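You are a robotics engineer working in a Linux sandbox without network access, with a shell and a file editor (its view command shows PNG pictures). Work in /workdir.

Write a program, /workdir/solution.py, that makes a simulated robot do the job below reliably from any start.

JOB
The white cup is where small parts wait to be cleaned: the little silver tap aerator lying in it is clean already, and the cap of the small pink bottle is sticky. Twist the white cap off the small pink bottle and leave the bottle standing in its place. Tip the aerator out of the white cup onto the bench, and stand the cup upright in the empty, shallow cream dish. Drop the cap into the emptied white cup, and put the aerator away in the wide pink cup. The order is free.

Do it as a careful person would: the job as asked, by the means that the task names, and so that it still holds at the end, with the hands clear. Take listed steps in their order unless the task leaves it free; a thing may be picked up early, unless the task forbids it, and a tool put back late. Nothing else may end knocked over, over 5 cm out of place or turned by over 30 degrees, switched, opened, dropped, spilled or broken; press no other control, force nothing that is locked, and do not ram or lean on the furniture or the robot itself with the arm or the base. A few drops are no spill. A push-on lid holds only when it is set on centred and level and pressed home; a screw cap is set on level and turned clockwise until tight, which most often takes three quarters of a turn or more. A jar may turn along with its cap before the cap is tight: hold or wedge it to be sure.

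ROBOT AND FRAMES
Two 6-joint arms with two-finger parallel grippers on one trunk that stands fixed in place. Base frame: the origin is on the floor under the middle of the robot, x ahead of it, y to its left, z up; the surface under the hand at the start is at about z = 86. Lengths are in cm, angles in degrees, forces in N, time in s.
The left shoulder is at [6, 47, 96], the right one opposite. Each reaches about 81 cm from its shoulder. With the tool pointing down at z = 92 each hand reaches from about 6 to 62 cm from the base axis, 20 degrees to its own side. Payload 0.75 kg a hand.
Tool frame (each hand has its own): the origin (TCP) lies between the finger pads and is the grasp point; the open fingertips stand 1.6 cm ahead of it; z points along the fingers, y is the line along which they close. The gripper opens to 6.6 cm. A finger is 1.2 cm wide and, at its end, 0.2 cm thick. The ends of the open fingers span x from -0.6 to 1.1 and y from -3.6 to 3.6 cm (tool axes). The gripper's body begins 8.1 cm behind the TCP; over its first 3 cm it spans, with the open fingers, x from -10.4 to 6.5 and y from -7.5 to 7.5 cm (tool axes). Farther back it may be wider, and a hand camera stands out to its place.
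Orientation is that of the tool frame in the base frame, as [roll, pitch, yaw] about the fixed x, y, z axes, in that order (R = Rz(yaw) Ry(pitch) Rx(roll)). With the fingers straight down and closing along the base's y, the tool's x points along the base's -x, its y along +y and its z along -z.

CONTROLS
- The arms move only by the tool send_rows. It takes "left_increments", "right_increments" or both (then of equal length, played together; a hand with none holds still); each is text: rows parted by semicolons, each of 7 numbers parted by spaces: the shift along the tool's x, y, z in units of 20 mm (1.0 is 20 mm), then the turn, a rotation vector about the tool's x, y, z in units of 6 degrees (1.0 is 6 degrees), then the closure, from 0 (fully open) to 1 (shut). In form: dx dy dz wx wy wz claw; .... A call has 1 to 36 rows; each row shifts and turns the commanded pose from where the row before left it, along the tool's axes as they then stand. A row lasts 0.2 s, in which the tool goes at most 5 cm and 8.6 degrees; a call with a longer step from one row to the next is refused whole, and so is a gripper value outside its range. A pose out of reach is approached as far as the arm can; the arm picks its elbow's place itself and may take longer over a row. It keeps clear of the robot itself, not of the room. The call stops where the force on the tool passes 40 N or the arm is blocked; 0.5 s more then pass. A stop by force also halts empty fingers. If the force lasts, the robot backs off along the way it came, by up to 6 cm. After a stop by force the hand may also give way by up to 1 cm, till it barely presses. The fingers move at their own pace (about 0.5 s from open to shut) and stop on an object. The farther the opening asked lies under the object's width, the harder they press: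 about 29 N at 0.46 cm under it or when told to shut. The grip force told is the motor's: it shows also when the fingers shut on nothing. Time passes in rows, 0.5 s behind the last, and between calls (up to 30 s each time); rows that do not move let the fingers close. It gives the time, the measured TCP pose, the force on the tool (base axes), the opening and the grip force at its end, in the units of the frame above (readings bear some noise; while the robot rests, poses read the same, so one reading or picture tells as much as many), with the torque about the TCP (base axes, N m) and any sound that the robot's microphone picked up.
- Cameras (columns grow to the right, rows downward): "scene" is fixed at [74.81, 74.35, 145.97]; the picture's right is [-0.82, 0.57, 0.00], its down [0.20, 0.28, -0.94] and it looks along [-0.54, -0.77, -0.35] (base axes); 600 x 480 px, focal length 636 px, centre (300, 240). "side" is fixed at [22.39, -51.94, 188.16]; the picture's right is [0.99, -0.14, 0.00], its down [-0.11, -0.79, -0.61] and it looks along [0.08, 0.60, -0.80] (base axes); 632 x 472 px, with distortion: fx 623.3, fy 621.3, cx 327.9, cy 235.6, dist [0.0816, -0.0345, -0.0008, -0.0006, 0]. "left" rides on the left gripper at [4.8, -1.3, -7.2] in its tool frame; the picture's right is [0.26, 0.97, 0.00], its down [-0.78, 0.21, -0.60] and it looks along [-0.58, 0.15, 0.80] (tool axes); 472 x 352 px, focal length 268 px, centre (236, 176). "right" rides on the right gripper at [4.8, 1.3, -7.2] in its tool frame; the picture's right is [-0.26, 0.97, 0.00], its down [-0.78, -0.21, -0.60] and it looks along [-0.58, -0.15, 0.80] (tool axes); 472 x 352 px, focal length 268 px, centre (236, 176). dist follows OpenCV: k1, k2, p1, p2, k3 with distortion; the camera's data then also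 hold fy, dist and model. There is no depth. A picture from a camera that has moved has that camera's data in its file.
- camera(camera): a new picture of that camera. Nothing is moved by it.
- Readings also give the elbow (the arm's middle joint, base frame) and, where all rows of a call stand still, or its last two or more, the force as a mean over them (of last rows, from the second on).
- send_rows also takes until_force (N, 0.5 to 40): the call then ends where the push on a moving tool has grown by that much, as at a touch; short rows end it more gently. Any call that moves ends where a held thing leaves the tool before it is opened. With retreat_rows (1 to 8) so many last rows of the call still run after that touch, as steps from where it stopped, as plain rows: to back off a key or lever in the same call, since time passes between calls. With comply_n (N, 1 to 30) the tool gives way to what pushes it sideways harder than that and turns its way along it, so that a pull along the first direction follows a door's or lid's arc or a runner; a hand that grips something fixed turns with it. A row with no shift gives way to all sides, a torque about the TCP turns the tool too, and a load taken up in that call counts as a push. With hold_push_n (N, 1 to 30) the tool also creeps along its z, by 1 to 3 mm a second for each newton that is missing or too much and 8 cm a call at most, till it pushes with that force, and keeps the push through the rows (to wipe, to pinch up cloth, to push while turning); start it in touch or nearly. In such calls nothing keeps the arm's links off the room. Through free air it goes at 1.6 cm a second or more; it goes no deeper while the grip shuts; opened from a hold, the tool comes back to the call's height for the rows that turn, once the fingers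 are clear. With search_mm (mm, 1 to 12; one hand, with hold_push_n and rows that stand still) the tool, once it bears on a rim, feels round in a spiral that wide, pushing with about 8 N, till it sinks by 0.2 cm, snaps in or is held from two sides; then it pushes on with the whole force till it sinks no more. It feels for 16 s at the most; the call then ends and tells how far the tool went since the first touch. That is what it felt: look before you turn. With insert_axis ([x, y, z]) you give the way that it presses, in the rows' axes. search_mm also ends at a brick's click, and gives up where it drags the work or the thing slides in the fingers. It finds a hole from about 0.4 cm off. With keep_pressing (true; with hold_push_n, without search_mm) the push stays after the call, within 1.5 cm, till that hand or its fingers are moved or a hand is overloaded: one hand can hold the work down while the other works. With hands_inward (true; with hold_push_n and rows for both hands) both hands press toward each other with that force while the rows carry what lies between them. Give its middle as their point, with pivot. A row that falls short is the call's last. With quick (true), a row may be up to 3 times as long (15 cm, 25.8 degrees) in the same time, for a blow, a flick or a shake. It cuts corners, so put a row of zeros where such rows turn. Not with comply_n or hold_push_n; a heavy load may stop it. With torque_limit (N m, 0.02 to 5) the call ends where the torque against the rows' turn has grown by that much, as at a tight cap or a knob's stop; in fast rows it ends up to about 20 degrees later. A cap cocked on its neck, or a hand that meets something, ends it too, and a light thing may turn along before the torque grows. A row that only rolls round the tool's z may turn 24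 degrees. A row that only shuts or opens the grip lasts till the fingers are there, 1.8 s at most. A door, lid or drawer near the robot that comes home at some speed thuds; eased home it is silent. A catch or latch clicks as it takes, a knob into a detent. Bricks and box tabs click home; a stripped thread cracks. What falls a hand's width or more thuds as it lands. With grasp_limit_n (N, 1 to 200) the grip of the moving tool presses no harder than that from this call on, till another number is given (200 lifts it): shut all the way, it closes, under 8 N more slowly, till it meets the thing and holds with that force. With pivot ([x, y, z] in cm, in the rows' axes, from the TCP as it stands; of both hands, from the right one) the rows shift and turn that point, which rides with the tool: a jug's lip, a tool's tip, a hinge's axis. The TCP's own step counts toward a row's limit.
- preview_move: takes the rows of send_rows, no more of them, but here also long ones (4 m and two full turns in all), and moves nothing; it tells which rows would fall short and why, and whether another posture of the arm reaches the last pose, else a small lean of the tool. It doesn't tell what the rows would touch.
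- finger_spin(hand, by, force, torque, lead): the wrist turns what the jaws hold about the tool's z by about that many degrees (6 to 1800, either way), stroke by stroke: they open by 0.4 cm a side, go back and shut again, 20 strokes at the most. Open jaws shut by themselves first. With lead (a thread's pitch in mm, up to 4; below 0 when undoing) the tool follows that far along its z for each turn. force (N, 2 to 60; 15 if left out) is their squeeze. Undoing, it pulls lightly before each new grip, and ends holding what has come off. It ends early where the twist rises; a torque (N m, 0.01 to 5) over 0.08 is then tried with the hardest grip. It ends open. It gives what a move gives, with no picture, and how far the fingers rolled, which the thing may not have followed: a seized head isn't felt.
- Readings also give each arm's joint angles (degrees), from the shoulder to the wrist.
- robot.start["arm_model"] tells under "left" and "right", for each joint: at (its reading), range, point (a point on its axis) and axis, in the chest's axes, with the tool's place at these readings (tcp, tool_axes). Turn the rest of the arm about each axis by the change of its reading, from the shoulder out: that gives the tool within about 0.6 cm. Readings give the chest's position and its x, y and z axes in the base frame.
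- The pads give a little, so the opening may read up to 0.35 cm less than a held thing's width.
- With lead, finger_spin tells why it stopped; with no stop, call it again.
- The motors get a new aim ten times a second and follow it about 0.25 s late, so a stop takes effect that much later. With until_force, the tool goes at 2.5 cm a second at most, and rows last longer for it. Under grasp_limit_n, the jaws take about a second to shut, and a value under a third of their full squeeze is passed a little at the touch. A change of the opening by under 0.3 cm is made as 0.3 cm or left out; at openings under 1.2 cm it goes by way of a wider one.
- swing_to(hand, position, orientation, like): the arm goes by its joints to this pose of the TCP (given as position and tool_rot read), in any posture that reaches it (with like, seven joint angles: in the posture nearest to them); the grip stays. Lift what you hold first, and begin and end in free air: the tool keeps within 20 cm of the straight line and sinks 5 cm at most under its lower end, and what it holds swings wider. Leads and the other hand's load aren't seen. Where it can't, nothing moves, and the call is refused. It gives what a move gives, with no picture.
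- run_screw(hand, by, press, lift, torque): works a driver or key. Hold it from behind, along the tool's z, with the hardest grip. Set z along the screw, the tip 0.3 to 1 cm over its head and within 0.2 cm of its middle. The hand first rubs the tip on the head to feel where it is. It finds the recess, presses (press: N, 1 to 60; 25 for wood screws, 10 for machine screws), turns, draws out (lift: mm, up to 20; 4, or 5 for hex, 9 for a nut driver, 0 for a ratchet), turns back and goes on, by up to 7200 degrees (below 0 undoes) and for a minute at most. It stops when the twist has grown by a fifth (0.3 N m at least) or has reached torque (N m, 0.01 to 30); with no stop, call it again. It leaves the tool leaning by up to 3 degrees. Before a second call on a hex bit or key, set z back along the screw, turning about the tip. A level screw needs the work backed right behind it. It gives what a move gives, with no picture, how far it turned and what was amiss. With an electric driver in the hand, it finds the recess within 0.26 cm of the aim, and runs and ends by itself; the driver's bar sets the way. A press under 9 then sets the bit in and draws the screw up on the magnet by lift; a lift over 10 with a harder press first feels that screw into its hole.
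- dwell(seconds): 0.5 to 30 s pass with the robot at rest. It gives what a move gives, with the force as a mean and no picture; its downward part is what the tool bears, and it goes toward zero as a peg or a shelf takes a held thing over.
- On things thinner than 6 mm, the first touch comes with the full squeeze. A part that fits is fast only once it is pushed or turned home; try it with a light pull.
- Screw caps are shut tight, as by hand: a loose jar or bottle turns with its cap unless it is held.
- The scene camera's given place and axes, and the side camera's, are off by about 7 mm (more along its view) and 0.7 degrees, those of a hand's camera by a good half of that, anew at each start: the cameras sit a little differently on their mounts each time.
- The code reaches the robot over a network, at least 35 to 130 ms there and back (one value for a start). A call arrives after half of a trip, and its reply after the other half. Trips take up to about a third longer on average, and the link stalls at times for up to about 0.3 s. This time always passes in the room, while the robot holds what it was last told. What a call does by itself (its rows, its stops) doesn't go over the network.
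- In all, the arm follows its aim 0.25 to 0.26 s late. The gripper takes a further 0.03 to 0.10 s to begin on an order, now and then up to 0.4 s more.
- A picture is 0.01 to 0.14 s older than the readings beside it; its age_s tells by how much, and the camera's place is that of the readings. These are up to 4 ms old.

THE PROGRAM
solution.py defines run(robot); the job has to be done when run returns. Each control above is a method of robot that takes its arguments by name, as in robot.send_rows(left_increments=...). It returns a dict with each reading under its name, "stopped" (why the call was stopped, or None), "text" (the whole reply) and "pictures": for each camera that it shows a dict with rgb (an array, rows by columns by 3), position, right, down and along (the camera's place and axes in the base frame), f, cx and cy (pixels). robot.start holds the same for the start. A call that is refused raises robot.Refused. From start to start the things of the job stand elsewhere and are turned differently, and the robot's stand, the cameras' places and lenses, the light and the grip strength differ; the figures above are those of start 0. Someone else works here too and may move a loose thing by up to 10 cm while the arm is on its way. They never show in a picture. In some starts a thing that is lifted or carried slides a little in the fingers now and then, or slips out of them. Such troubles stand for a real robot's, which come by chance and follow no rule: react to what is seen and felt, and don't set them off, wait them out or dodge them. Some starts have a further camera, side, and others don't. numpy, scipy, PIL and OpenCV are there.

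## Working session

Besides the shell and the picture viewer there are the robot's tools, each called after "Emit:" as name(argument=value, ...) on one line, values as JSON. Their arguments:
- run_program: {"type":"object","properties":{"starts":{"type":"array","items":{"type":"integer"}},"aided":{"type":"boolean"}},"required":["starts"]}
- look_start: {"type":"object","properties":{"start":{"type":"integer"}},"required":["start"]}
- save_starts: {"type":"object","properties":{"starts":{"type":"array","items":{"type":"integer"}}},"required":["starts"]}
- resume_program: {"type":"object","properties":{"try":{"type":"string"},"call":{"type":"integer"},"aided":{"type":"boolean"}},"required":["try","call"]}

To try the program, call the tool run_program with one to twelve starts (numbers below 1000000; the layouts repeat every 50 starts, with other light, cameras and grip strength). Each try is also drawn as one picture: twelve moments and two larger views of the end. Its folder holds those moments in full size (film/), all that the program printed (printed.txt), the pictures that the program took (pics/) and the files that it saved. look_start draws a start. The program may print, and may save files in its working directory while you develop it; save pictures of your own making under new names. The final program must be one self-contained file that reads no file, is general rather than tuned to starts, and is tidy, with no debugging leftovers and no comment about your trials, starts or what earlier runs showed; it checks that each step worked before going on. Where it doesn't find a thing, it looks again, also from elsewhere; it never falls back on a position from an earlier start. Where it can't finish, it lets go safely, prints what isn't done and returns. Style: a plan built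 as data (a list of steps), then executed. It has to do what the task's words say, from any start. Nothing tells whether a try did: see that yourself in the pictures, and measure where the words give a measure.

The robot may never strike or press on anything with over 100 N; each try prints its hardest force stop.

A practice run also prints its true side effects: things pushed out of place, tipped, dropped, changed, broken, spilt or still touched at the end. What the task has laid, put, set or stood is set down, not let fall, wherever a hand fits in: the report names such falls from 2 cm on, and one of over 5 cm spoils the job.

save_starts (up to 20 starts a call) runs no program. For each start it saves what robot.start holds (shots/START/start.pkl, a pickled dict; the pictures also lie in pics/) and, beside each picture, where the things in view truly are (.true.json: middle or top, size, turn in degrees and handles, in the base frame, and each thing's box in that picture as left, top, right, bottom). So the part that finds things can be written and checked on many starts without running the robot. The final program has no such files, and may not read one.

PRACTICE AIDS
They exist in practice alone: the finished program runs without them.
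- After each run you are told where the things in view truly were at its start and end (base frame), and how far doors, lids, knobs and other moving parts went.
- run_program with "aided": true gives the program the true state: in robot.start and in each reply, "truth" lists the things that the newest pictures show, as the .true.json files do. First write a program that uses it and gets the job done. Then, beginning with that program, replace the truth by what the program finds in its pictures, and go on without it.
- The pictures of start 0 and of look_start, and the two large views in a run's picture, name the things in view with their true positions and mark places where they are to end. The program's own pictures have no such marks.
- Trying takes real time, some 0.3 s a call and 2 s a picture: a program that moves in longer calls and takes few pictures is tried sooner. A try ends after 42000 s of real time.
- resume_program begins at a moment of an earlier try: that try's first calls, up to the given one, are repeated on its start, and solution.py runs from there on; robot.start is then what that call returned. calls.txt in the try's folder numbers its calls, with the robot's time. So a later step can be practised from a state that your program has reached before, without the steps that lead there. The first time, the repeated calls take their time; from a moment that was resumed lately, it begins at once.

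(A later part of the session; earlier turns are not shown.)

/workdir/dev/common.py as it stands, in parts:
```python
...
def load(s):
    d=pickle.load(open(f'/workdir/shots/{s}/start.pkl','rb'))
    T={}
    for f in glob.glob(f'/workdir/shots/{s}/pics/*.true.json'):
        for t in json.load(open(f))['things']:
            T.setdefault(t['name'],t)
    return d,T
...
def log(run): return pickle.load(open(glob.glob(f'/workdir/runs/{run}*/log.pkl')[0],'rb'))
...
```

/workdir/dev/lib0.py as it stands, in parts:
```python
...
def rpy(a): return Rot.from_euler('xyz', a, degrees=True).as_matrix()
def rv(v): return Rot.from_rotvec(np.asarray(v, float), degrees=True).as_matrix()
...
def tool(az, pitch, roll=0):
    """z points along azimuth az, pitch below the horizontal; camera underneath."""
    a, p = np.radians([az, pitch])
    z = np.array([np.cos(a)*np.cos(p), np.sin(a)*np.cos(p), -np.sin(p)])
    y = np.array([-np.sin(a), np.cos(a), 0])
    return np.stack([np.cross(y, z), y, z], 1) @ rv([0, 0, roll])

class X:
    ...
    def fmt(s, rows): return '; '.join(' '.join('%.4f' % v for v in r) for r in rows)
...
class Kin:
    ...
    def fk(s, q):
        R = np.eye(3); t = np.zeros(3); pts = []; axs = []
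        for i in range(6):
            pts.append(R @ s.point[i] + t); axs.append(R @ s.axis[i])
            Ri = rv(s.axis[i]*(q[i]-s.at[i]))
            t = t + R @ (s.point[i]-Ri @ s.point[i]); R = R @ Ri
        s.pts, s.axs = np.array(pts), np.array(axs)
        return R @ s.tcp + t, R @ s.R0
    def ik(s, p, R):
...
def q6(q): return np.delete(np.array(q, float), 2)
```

```bash
cd /workdir/dev
cat > e3.py <<'E'
def run(robot):
    x = X(robot); L = []
    rng = np.random.default_rng(1)
    K = {h: Kin(robot.start, h) for h in ('left', 'right')}
    qc = {h: K[h].at.copy() for h in K}
    def go(q, rate=3.):
        rows = {}
        n = int(np.ceil(max(np.abs(q[h]-qc[h]).max() for h in K)/rate))+1
        for h in K:
            rows[h] = []
            for t in np.linspace(0, 1, n+1)[1:]:
                p, R = K[h].fk(qc[h]+(q[h]-qc[h])*t)
                rows[h] += x.rows(h, p, R, n=1); x.cmd[h] = (p, R)
        for k in range(0, n, 36):
            x.last = robot.send_rows(left_increments=x.fmt(rows['left'][k:k+36]), right_increments=x.fmt(rows['right'][k:k+36]))
        a = dict(x.last)
        x.last = robot.dwell(seconds=1)
        for h in K:
            L.append((h, qc[h].copy(), q[h].copy(), q6(a[h+'_joint angles']), q6(x.last[h+'_joint angles']), x.last[h+'_ft_force'], a['stopped']))
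            qc[h] = q[h].copy()
    for p, pitch in (([20, 35, 112], 80), ([30, 25, 112], 70), ([40, 20, 114], 75), ([45, 20, 118], 25), ([35, 25, 112], 15), ([58, 20, 122], 30)):
        base = {}
        for h, sg in (('left', 1), ('right', -1)):
            qs = K[h].ik(np.array(p)*[1, sg, 1], tool(-sg*20, pitch))
            base[h] = min(qs, key=lambda q: np.abs(q-qc[h]).sum())
        go(base)
        for d in (4, 0, -4, 0, 1, 2, 3, 2, 1, 0, -1):
            go({h: base[h]+d*np.array([1, -1, 1, 1, 1, 1]) for h in K}, rate=1.5)
    pickle.dump(L, open('log.pkl', 'wb'))
E
cat lib0.py e3.py > ../solution.py
```

```text
(no output)
```

Emit:
run_program(starts=[0,4])

```text
start 0: the program ran to its end; ended at 211 s after 144 calls; force stops 0; side effects: none; picture: runs/004_start0/film.png
truly, at the start (base frame, cm): mini rose water bottle middle [35.0, 0.0, 90.0], turned -90.0 degrees; rinsing cup middle [25.5, -11.0, 89.5], turned -115.0 degrees; care bench front strip top [33.0, 12.0, 86.0], turned -90.0 degrees; trinket dish middle [50.9, -10.9, 86.8], turned 81.0 degrees; mini rose water bottle cap middle [35.0, 0.0, 93.7], turned -90.0 degrees; tap aerator middle [25.5, -11.0, 87.1], turned -115.0 degrees; mixing cup middle [33.1, 10.9, 89.0], turned 147.0 degrees; battery tester spring contact middle [30.1, -47.6, 89.0], slid to -0.0 (shut 0.0, open 0.3); battery tester test button middle [34.8, -53.0, 88.2], slid to -0.0 (shut 0.0, open 0.2); battery tester middle [33.2, -50.0, 87.8], turned -90.0 degrees; tablet crusher lever middle [53.0, -32.6, 94.8], turned to -70.0 degrees (shut -70.0, open 8.0); calcium tablet middle [51.0, -48.8, 86.7], turned -90.0 degrees; calcium tablet middle [51.0, -52.0, 86.7], turned -90.0 degrees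; tablet dish middle [51.0, -52.0, 86.6], turned -90.0 degrees; calcium tablet middle [51.0, -55.2, 86.7], turned -90.0 degrees; saline pod middle [53.2, 46.3, 86.9], turned -3.0 degrees
truly, at the end (base frame, cm): mini rose water bottle middle [35.0, 0.0, 90.0], turned -90.0 degrees; rinsing cup middle [25.5, -11.0, 89.5], turned -115.0 degrees; care bench front strip top [33.0, 12.0, 86.0], turned -90.0 degrees; trinket dish middle [50.9, -10.9, 86.8], turned 81.0 degrees; mini rose water bottle cap middle [35.0, 0.0, 93.7], turned -90.0 degrees; tap aerator middle [25.5, -11.0, 87.1], turned -115.0 degrees; mixing cup middle [33.1, 10.9, 89.0], turned 147.0 degrees; electric toothbrush button middle [51.3, 13.0, 96.0], slid to -0.0 (shut 0.0, open 0.2); roller heater lid middle [74.4, 23.0, 96.3], turned to -0.0 degrees (shut 0.0, open 105.0); electric toothbrush middle [53.0, 13.0, 96.9], turned -90.0 degrees; tablet crusher lever middle [53.0, -32.6, 94.8], turned to -70.0 degrees (shut -70.0, open 8.0); shower caps box middle [84.6, -29.5, 137.5], turned -91.0 degrees; wax strips box middle [84.6, -19.6, 140.5], turned -96.0 degrees; heated roller middle [75.0, 20.5, 93.5], turned -90.0 degrees; heated roller middle [75.0, 15.5, 93.5], turned -90.0 degrees; heated roller middle [53.0, 26.0, 89.1], turned -90.0 degrees
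truly, parts that move: battery tester spring contact slides from 0 (shut) to 3 (open) mm: -0 at the start, -0 to -0 on the way, -0 at the end; battery tester test button slides from 0 (shut) to 2 (open) mm: -0 at the start, -0 to -0 on the way, -0 at the end; tablet crusher lever turns from -70 (shut) to 8 (open) degrees: -70 at the start, -70 to -70 on the way, -70 at the end; electric toothbrush button slides from 0 (shut) to 2 (open) mm: -0 at the start, -0 to -0 on the way, -0 at the end; roller heater lid turns from 0 (shut) to 105 (open) degrees: -0 at the start, -0 to -0 on the way, -0 at the end; roller heater switch turns from -7 (shut) to 7 (open) degrees: -7 at the start, -7 to -7 on the way, -7 at the end

start 4: the program ran to its end; ended at 216 s after 144 calls; force stops 0; side effects: none; picture: runs/004_start4/film.png
truly, at the start (base frame, cm): mini rose water bottle middle [40.0, 0.0, 90.0], turned -90.0 degrees; rinsing cup middle [35.6, -9.5, 89.5], turned -83.0 degrees; care bench front strip top [38.0, 12.0, 86.0], turned -90.0 degrees; trinket dish middle [60.9, -10.3, 86.8], turned -51.0 degrees; mini rose water bottle cap middle [40.0, 0.0, 93.7], turned -90.0 degrees; mixing cup middle [43.9, 12.6, 89.0], turned -71.0 degrees; battery tester test button middle [39.8, -53.0, 88.2], slid to -0.0 (shut 0.0, open 0.2); battery tester middle [38.2, -50.0, 87.8], turned -90.0 degrees; tablet crusher lever middle [58.0, -32.6, 94.8], turned to -70.0 degrees (shut -70.0, open 8.0); calcium tablet middle [56.0, -48.8, 86.7], turned -90.0 degrees; calcium tablet middle [56.0, -52.0, 86.7], turned -90.0 degrees; tablet dish middle [56.0, -52.0, 86.6], turned -90.0 degrees; calcium tablet middle [56.0, -55.2, 86.7], turned -90.0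 degrees; saline pod middle [58.2, 46.3, 86.9], turned -3.0 degrees; saline pod middle [58.2, 49.9, 86.9], turned -1.0 degrees; saline pod middle [58.2, 42.7, 86.9], turned -1.0 degrees
truly, at the end (base frame, cm): mini rose water bottle middle [40.0, 0.0, 90.0], turned -90.0 degrees; rinsing cup middle [35.6, -9.5, 89.5], turned -83.0 degrees; care bench front strip top [38.0, 12.0, 86.0], turned -90.0 degrees; trinket dish middle [60.9, -10.3, 86.8], turned -51.0 degrees; mini rose water bottle cap middle [40.0, 0.0, 93.7], turned -90.0 degrees; mixing cup middle [43.9, 12.6, 89.0], turned -71.0 degrees; electric toothbrush button middle [56.3, 13.0, 96.0], slid to -0.0 (shut 0.0, open 0.2); tablet crusher lever middle [58.0, -32.6, 94.8], turned to -70.0 degrees (shut -70.0, open 8.0); electric toothbrush middle [58.0, 13.0, 96.9], turned -90.0 degrees; roller heater lid middle [79.4, 23.0, 96.3], turned to -0.0 degrees (shut 0.0, open 105.0); heated roller middle [58.0, 26.0, 89.1], turned -90.0 degrees; heated roller middle [58.0, 32.0, 89.1], turned -90.0 degrees; rechargeable battery middle [62.0, -23.0, 86.7], turned -80.0 degrees; rechargeable battery middle [56.0, -23.0, 86.7], turned -105.0 degrees; heated roller middle [80.0, 20.5, 93.5], turned -90.0 degrees; shower caps box middle [89.6, -29.5, 137.5], turned -91.0 degrees
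truly, parts that move: battery tester test button slides from 0 (shut) to 2 (open) mm: -0 at the start, -0 to -0 on the way, -0 at the end; tablet crusher lever turns from -70 (shut) to 8 (open) degrees: -70 at the start, -70 to -70 on the way, -70 at the end; electric toothbrush button slides from 0 (shut) to 2 (open) mm: -0 at the start, -0 to -0 on the way, -0 at the end; roller heater switch turns from -7 (shut) to 7 (open) degrees: -7 at the start, -7 to -7 on the way, -7 at the end; roller heater lid turns from 0 (shut) to 105 (open) degrees: -0 at the start, -0 to -0 on the way, -0 at the end; cordless water flosser dial turns from 0 (shut) to 120 (open) degrees: 0 at the start, 0 to 0 on the way, 0 at the end
```

```bash
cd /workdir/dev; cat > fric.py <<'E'
from common import *; from lib0 import *
L=log('004_start0')
for i,(h,q0,q1,qa,qb,F,st) in enumerate([l for l in L if l[0]=='right']):
    if i//12 in (0,2,5): print(q1.round(), (q1-q0).round(), qa-q1, qb-qa, F)
def tau(k,q):
    p,R=k.fk(q)
    m=[(0.5*(k.pts[1]+k.pts[2]),0.8,1),(k.pts[2]*.6+k.pts[4]*.4,1.0,2),(k.pts[4]+R[:,2]*8-R[:,0]*1,0.8,5)]
    return np.array([sum(w*np.cross(c-k.pts[j],[0,0,-.098])@k.axs[j] for c,w,l in m if l>=j) for j in range(6)])
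for s in (0,4):
  L=log(f'004_start{s}')
  for hh in ('left','right'):
    k=Kin(load(s)[0],hh); l=[x for x in L if x[0]==hh]
    for b in range(6):
        up=l[b*12+1];dn=l[b*12+3]
        eu=up[4]-up[2];ed=dn[4]-dn[2]
        print(s,hh,tau(k,up[2])[1:],'mid',(eu+ed)/2,'half',abs(eu-ed)/2)
E
python3 fric.py
```

```text
[ 45. -38. 112.  -4.  97.  24.] [ 45. -18.  21.  -4. -12.  24.] [ 0.53  0.62 -0.03 -0.43 -0.02  0.38] [0.  0.  0.1 0.  0.  0. ] [6.2, 4.5, 8.4]
[ 49. -42. 116.  -0. 101.  28.] [ 4. -4.  4.  4.  4.  4.] [ 0.73  0.62 -0.03 -0.63 -0.32  0.48] [0.1 0.  0.  0.1 0.  0. ] [5.6, 5.7, 5.2]
[ 45. -38. 112.  -4.  97.  24.] [-4.  4. -4. -4. -4. -4.] [ 1.23 -0.78  0.87 -0.43  0.18  1.18] [-0.2  0.  -0.1  0.  -0.1 -0.2] [-6.1, -3.3, -5.5]
[ 41. -34. 108.  -8.  93.  20.] [-4.  4. -4. -4. -4. -4.] [ 0.93 -0.48  0.57 -0.33  0.48  0.88] [-0.1  0.1 -0.2  0.   0.   0. ] [-5.9, -3.6, -6.9]
[ 45. -38. 112.  -4.  97.  24.] [ 4. -4.  4.  4.  4.  4.] [ 0.53  0.62 -0.03 -0.63 -0.42  0.38] [ 0.2 -0.1  0.   0.   0.1  0.1] [5.1, 5.5, 4.1]
[ 46. -39. 113.  -3.  98.  25.] [ 1. -1.  1.  1.  1.  1.] [ 0.93  0.42 -0.03 -0.73 -0.32  0.78] [ 0.  -0.1  0.   0.   0.3  0. ] [4.7, 3.0, 2.0]
[ 47. -40. 114.  -2.  99.  26.] [ 1. -1.  1.  1.  1.  1.] [ 0.83  0.72 -0.33 -0.93 -0.12  0.78] [ 0.2 -0.2  0.2  0.   0.1  0.1] [7.3, 5.5, 5.5]
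[ 48. -41. 115.  -1. 100.  27.] [ 1. -1.  1.  1.  1.  1.] [ 1.13  0.72 -0.23 -0.93 -0.22  0.78] [0.1 0.  0.1 0.  0.  0. ] [6.1, 5.5, 6.2]
[ 47. -40. 114.  -2.  99.  26.] [-1.  1. -1. -1. -1. -1.] [ 1.33 -0.28  0.77 -0.53  0.18  1.18] [-0.1  0.  -0.1 -0.1 -0.1 -0.1] [-4.3, -1.7, -5.5]
[ 46. -39. 113.  -3.  98.  25.] [-1.  1. -1. -1. -1. -1.] [ 0.83 -0.68  0.67 -0.33  0.08  0.48] [ 0.   0.1 -0.2 -0.1  0.   0.1] [-5.3, -6.0, -7.3]
[ 45. -38. 112.  -4.  97.  24.] [-1.  1. -1. -1. -1. -1.] [ 0.73 -0.68  0.67 -0.23  0.48  0.68] [ 0.   0.  -0.1  0.   0.   0. ] [-6.2, -4.2, -6.4]
[ 44. -37. 111.  -5.  96.  23.] [-1.  1. -1. -1. -1. -1.] [ 1.13 -0.58  0.57 -0.43  0.48  0.88] [-0.1  0.  -0.1  0.  -0.1  0. ] [-6.9, -3.7, -5.9]
[41.  7. 67. -5. 92. 20.] [ -6.  24. -31.   5.  12.  -7.] [ 0.52 -0.6   1.03 -0.7  -0.58  0.36] [-0.2  0.2 -0.3  0.2  0.3 -0.1] [-10.8, -8.0, -10.2]
[45.  3. 71. -1. 96. 24.] [ 4. -4.  4.  4.  4.  4.] [ 0.32  1.7  -0.37 -0.9  -0.18 -0.04] [0.  0.  0.1 0.  0.  0. ] [11.2, 10.4, 5.7]
[41.  7. 67. -5. 92. 20.] [-4.  4. -4. -4. -4. -4.] [ 0.52 -0.6   0.93 -0.3   0.22  0.66] [ 0.   0.1 -0.1  0.  -0.1  0. ] [-10.9, -9.0, -6.8]
[37. 11. 63. -9. 88. 16.] [-4.  4. -4. -4. -4. -4.] [ 0.32  0.2  -0.27 -0.2   0.72  0.36] [-0.1  0.1 -0.1  0.   0.   0. ] [-12.5, -9.2, -7.8]
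[41.  7. 67. -5. 92. 20.] [ 4. -4.  4.  4.  4.  4.] [ 0.22  2.2  -0.57 -0.8  -0.28  0.26] [ 0.  -0.1  0.1  0.   0.   0. ] [13.1, 10.2, 6.4]
[42.  6. 68. -4. 93. 21.] [ 1. -1.  1.  1.  1.  1.] [ 0.12  1.8  -0.17 -0.5  -0.38 -0.14] [0.  0.  0.1 0.1 0.  0. ] [12.4, 11.1, 5.9]
[43.  5. 69. -3. 94. 22.] [ 1. -1.  1.  1.  1.  1.] [ 0.32  2.1  -0.47 -0.8  -0.08  0.16] [ 0.  -0.1  0.1  0.   0.1  0. ] [12.6, 11.5, 7.1]
[44.  4. 70. -2. 95. 23.] [ 1. -1.  1.  1.  1.  1.] [ 0.32  2.1  -0.47 -0.8  -0.08  0.36] [ 0.  -0.1  0.   0.1  0.   0. ] [12.1, 10.4, 6.2]
[43.  5. 69. -3. 94. 22.] [-1.  1. -1. -1. -1. -1.] [ 0.62  1.    0.43 -0.4   0.52  0.46] [-0.1  0.  -0.1  0.   0.  -0.1] [-2.0, -0.7, -5.9]
[42.  6. 68. -4. 93. 21.] [-1.  1. -1. -1. -1. -1.] [ 0.52  0.    0.23 -0.2   0.62  0.66] [ 0.   0.1  0.  -0.3 -0.2  0. ] [-6.9, -6.0, -5.3]
[41.  7. 67. -5. 92. 20.] [-1.  1. -1. -1. -1. -1.] [ 0.42  0.    0.13 -0.3   0.72  0.26] [ 0.   0.1 -0.2 -0.1 -0.1  0. ] [-10.8, -8.9, -8.4]
[40.  8. 66. -6. 91. 19.] [-1.  1. -1. -1. -1. -1.] [ 0.42  0.    0.23 -0.    0.52  0.16] [ 0.   0.  -0.1  0.   0.   0. ] [-10.9, -7.4, -6.6]
[ 31.  13.  61. -13.  47.  14.] [-23.  43. -73.  74.  14. -79.] [ 0.57 -0.04  0.33 -1.27  0.28  0.94] [ 0.   0.1 -0.1  0.1  0.1  0. ] [-15.0, -9.0, -10.4]
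[35.  9. 65. -9. 51. 18.] [ 4. -4.  4.  4.  4.  4.] [ 0.17  1.96 -0.07 -0.97 -0.22  0.24] [ 0.1 -0.1  0.2  0.2  0.   0. ] [16.6, 10.9, 6.6]
[ 31.  13.  61. -13.  47.  14.] [-4.  4. -4. -4. -4. -4.] [ 0.47 -0.14  0.23 -0.47  0.88  0.44] [ 0.   0.   0.  -0.2 -0.2  0. ] [-8.8, -5.3, -3.2]
[ 27.  17.  57. -17.  43.  10.] [-4.  4. -4. -4. -4. -4.] [ 0.37 -0.54  0.93 -0.37  0.38  0.64] [-0.1  0.1 -0.1  0.  -0.2 -0.1] [-14.1, -6.3, -7.2]
[ 31.  13.  61. -13.  47.  14.] [ 4. -4.  4.  4.  4.  4.] [ 0.27  1.86  0.33 -0.87 -0.22  0.34] [ 0.1 -0.1  0.1  0.1  0.2  0.2] [19.4, 9.8, 7.8]
[ 32.  12.  62. -12.  48.  15.] [ 1. -1.  1.  1.  1.  1.] [ 0.17  1.86  0.23 -0.97 -0.32  0.14] [ 0.1 -0.1  0.   0.   0.1  0.2] [15.5, 8.1, 5.0]
[ 33.  11.  63. -11.  49.  16.] [ 1. -1.  1.  1.  1.  1.] [ 0.27  1.96 -0.07 -1.07  0.18  0.14] [ 0.  -0.1  0.   0.   0.   0. ] [16.4, 10.4, 5.7]
[ 34.  10.  64. -10.  50.  17.] [ 1. -1.  1.  1.  1.  1.] [ 0.17  1.76  0.13 -0.77 -0.22  0.04] [ 0.  -0.1  0.2  0.   0.   0.1] [16.7, 10.1, 7.7]
[ 33.  11.  63. -11.  49.  16.] [-1.  1. -1. -1. -1. -1.] [ 0.37  0.66  0.83 -0.07  0.38  0.44] [ 0.   0.  -0.3 -0.1  0.  -0.1] [-6.8, -3.5, -6.6]
[ 32.  12.  62. -12.  48.  15.] [-1.  1. -1. -1. -1. -1.] [ 0.27 -0.14  0.33 -0.07  0.88  0.14] [ 0.   0.   0.  -0.1 -0.7 -0.1] [-4.9, -3.0, -0.5]
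[ 31.  13.  61. -13.  47.  14.] [-1.  1. -1. -1. -1. -1.] [ 0.47 -0.34  0.63 -0.27  0.48  0.44] [ 0.   0.1 -0.1 -0.1  0.   0. ] [-14.6, -7.6, -7.5]
[ 30.  14.  60. -14.  46.  13.] [-1.  1. -1. -1. -1. -1.] [ 0.37 -0.34  0.63 -0.57  0.28  0.54] [ 0.   0.1  0.   0.   0.  -0.1] [-13.6, -6.0, -7.1]
0 left [0.18 3.52 0.04 0.12 0.  ] mid [ 0.53 -0.    0.08 -0.43  0.11  0.38] half [0.1 0.6 0.4 0.1 0.2 0. ]
0 left [2.54 3.7  0.1  0.21 0.  ] mid [ 0.17  0.41  0.14 -0.33  0.28  0.08] half [0.15 0.7  0.3  0.15 0.25 0.05]
0 left [5.23 3.57 0.05 0.18 0.  ] mid [ 0.37  0.73  0.15 -0.5   0.24  0.21] half [0.15 0.95 0.1  0.2  0.4  0.05]
0 left [3.66 4.05 0.25 0.42 0.01] mid [ 0.35  0.28  0.68 -0.99  0.3   0.47] half [0.25 0.9  0.25 0.1  0.5  0.4 ]
0 left [ 1.27  3.89  0.39 -0.03  0.01] mid [ 0.5   0.17  0.42 -0.27  0.55 -0.  ] half [0.15 0.7  0.35 0.15 0.1  0.  ]
0 left [6.25 3.95 0.09 0.55 0.01] mid [ 0.12  0.92  0.2  -0.27  0.18 -0.3 ] half [0.05 1.3  0.6  0.2  0.2  0.05]
0 right [0.18 3.52 0.04 0.12 0.  ] mid [ 0.83  0.12  0.17 -0.43  0.08  0.68] half [0.  0.5 0.2 0.1 0.4 0.2]
0 right [2.53 3.7  0.1  0.21 0.  ] mid [ 0.46  0.58  0.02 -0.53  0.15  0.48] half [0.05 0.85 0.5  0.25 0.05 0.05]
0 right [5.22 3.57 0.04 0.18 0.  ] mid [ 0.27  1.   -0.32 -0.55  0.27  0.16] half [0.05 0.7  0.05 0.35 0.45 0.2 ]
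0 right [3.65 4.06 0.25 0.42 0.01] mid [ 0.29  0.47  0.34 -0.64  0.44  0.43] half [0.1  0.85 0.35 0.05 0.15 0.25]
0 right [ 1.27  3.89  0.39 -0.03  0.01] mid [ 0.48  0.32  0.23 -0.37  0.64  0.15] half [0.15 0.7  0.4  0.1  0.2  0.1 ]
0 right [6.25 3.95 0.09 0.55 0.01] mid [ 0.27  0.71  0.48 -0.57 -0.02  0.39] half [0.   1.15 0.35 0.2  0.2  0.15]
4 left [0.18 3.52 0.04 0.12 0.  ] mid [ 0.78 -0.03  0.18 -0.68  0.04  0.64] half [0.05 0.5  0.3  0.15 0.3  0.15]
4 left [2.53 3.7  0.1  0.21 0.  ] mid [ 0.31  0.43  0.16 -0.63  0.03  0.14] half [0.2  0.65 0.25 0.25 0.25 0.1 ]
4 left [5.22 3.57 0.04 0.18 0.  ] mid [ 0.43  0.95 -0.11 -0.56  0.22  0.16] half [0.1  0.8  0.1  0.25 0.3  0.4 ]
4 left [3.65 4.06 0.25 0.42 0.01] mid [ 0.4   0.46  0.39 -0.93  0.42  0.62] half [0.   0.8  0.3  0.2  0.15 0.1 ]
4 left [ 1.27  3.89  0.39 -0.03  0.01] mid [ 0.48  0.42  0.34 -0.65  0.68  0.55] half [0.15 0.65 0.4  0.1  0.25 0.2 ]
4 left [6.24 3.95 0.09 0.55 0.01] mid [ 0.18  0.65  0.57 -0.53 -0.13  0.21] half [0.   1.35 0.55 0.25 0.1  0.15]
4 right [0.18 3.52 0.04 0.12 0.  ] mid [ 0.88 -0.15  0.31 -0.62 -0.03  0.68] half [0.05 0.25 0.3  0.   0.2  0.  ]
4 right [2.54 3.7  0.1  0.21 0.  ] mid [ 0.4   0.36  0.11 -0.56  0.18  0.13] half [0.15 0.75 0.55 0.1  0.   0.25]
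4 right [5.23 3.57 0.04 0.18 0.  ] mid [ 0.43  1.04 -0.33 -0.49  0.4   0.12] half [0.05 0.65 0.1  0.2  0.4  0.1 ]
4 right [3.66 4.05 0.25 0.42 0.01] mid [ 0.24  0.54  0.3  -0.86  0.29  0.59] half [0.2  0.75 0.35 0.1  0.25 0.35]
4 right [ 1.27  3.89  0.39 -0.03  0.01] mid [ 0.41  0.18  0.24  0.05  0.57 -0.24] half [0.05 0.7  0.45 0.25 0.   0.  ]
4 right [6.25 3.95 0.09 0.55 0.01] mid [ 0.29  1.04 -0.05 -0.63  0.09  0.11] half [0.05 0.8  0.05 0.3  0.15 0.  ]
```

```bash
cd /workdir/dev; cat > fric2.py <<'E'
from common import *; from lib0 import *
from scipy.optimize import least_squares
def tau(k,q):
    p,R=k.fk(q)
    m=[(0.5*(k.pts[1]+k.pts[2]),0.8,1),(k.pts[2]*.6+k.pts[4]*.4,1.0,2),(k.pts[4]+R[:,2]*8-R[:,0]*1,0.8,5)]
    return np.array([sum(w*np.cross(c-k.pts[j],[0,0,-.098])@k.axs[j] for c,w,l in m if l>=j) for j in range(6)])
for s in (0,4):
  L=log(f'004_start{s}'); d=load(s)[0]
  for hh in ('left','right'):
    k=Kin(d,hh); k.range=k.range+[-20,20]; l=[x for x in L if x[0]==hh]
    class Rb: start=d
    x=X(Rb); calls=[]
    for i,e in enumerate(l):
        rate=3. if i%12==0 else 1.5
        n=int(np.ceil(max(np.abs(L[2*i+j][2]-L[2*i+j][1]).max() for j in (0,1))/rate))+1
        rows=[]
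        for t in np.linspace(0,1,n+1)[1:]:
            p,R=k.fk(e[1]+(e[2]-e[1])*t); rows+=x.rows(hh,p,R,n=1); x.cmd[hh]=(p,R)
        calls.append(np.round(rows,4))
    use=[i for i in range(len(l)) if i%12 in (0,1,3,4,6,7,10,11)]
    Tq=np.array([tau(k,e[2]) for e in l]); sg=np.array([np.sign(e[2]-e[1]) for e in l])
    for conv in (0,.5,1):
        p,R=np.array(d[hh+'_position']),rpy(d[hh+'_tool_rot']); p0=p; P=[]
        for rows in calls:
            for r in rows:
                p=p+R@rv(r[3:6]*6*conv)@r[:3]*2; R=R@rv(r[3:6]*6)
            P.append((p,R))
        def res(v):
            o=[]
            for i in use:
                D=rv(v[3:6]); qs=k.ik(p0+v[:3]+D@(P[i][0]-p0),D@P[i][1]); qc=min(qs,key=lambda q:abs(q-l[i][2]).sum())
                o.append(l[i][4]-qc-np.array([0,v[6],v[7],v[8],v[8],0])*Tq[i]+sg[i]*(v[9:15]+np.array([0,v[15],0,0,0,0])*abs(Tq[i])))
            return np.ravel(o)
        r=least_squares(res,np.zeros(16))
        print(s,hh,conv,r.fun.reshape(-1,6).std(0),r.x)
E
python3 fric2.py
```

```text
0 left 0 [0.19 0.11 0.19 0.22 0.18 0.29] [-0.11 -0.03  0.23  0.14 -0.49  0.01  0.17  0.11  0.28  0.07  0.57  0.34  0.17  0.21  0.05  0.09]
0 left 0.5 [0.28 0.16 0.99 0.47 0.88 0.47] [ 0.15 -0.04 -1.06  0.72 -0.23  0.05  0.21 -0.21  0.85  0.04  0.66  0.33  0.16  0.2  -0.02  0.07]
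0 left 1 [0.52 0.25 1.88 0.85 1.76 0.74] [ 0.4  -0.02 -2.37  1.29  0.04  0.08  0.24 -0.53  1.43  0.01  0.74  0.32  0.14  0.2  -0.08  0.06]
0 right 0 [0.15 0.18 0.24 0.21 0.2  0.23] [-0.09  0.11  0.2  -0.14 -0.34 -0.05  0.14  0.12  0.02  0.09  0.53  0.25  0.19  0.22  0.15  0.08]
0 right 0.5 [0.24 0.19 1.04 0.46 0.87 0.42] [ 0.16  0.11 -1.09 -0.72 -0.08 -0.09  0.18 -0.2   0.59  0.06  0.62  0.25  0.18  0.21  0.09  0.06]
0 right 1 [0.49 0.25 1.92 0.84 1.74 0.7 ] [ 0.4   0.09 -2.4  -1.29  0.19 -0.12  0.22 -0.52  1.18  0.04  0.71  0.24  0.16  0.21  0.03  0.04]
4 left 0 [0.13 0.17 0.23 0.21 0.19 0.29] [-0.04 -0.1   0.15  0.14 -0.42  0.01  0.15  0.09  0.25  0.1   0.5   0.36  0.18  0.19  0.19  0.1 ]
4 left 0.5 [0.24 0.21 1.05 0.5  0.89 0.51] [ 0.22 -0.1  -1.14  0.72 -0.16  0.05  0.19 -0.23  0.82  0.07  0.59  0.35  0.16  0.18  0.13  0.08]
4 left 1 [0.49 0.28 1.93 0.88 1.77 0.79] [ 0.46 -0.08 -2.45  1.29  0.11  0.08  0.22 -0.55  1.41  0.05  0.68  0.35  0.14  0.18  0.06  0.06]
4 right 0 [0.14 0.14 0.19 0.24 0.19 0.24] [-0.08  0.05  0.3  -0.11 -0.52  0.04  0.17  0.14  0.16  0.11  0.43  0.34  0.17  0.15  0.12  0.09]
4 right 0.5 [0.29 0.18 0.94 0.42 0.88 0.42] [ 0.18  0.06 -0.99 -0.69 -0.25 -0.    0.21 -0.18  0.72  0.08  0.52  0.33  0.15  0.14  0.06  0.07]
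4 right 1 [0.55 0.26 1.83 0.79 1.76 0.7 ] [ 0.42  0.05 -2.3  -1.25  0.02 -0.04  0.24 -0.5   1.3   0.05  0.6   0.32  0.13  0.14  0.    0.05]
```

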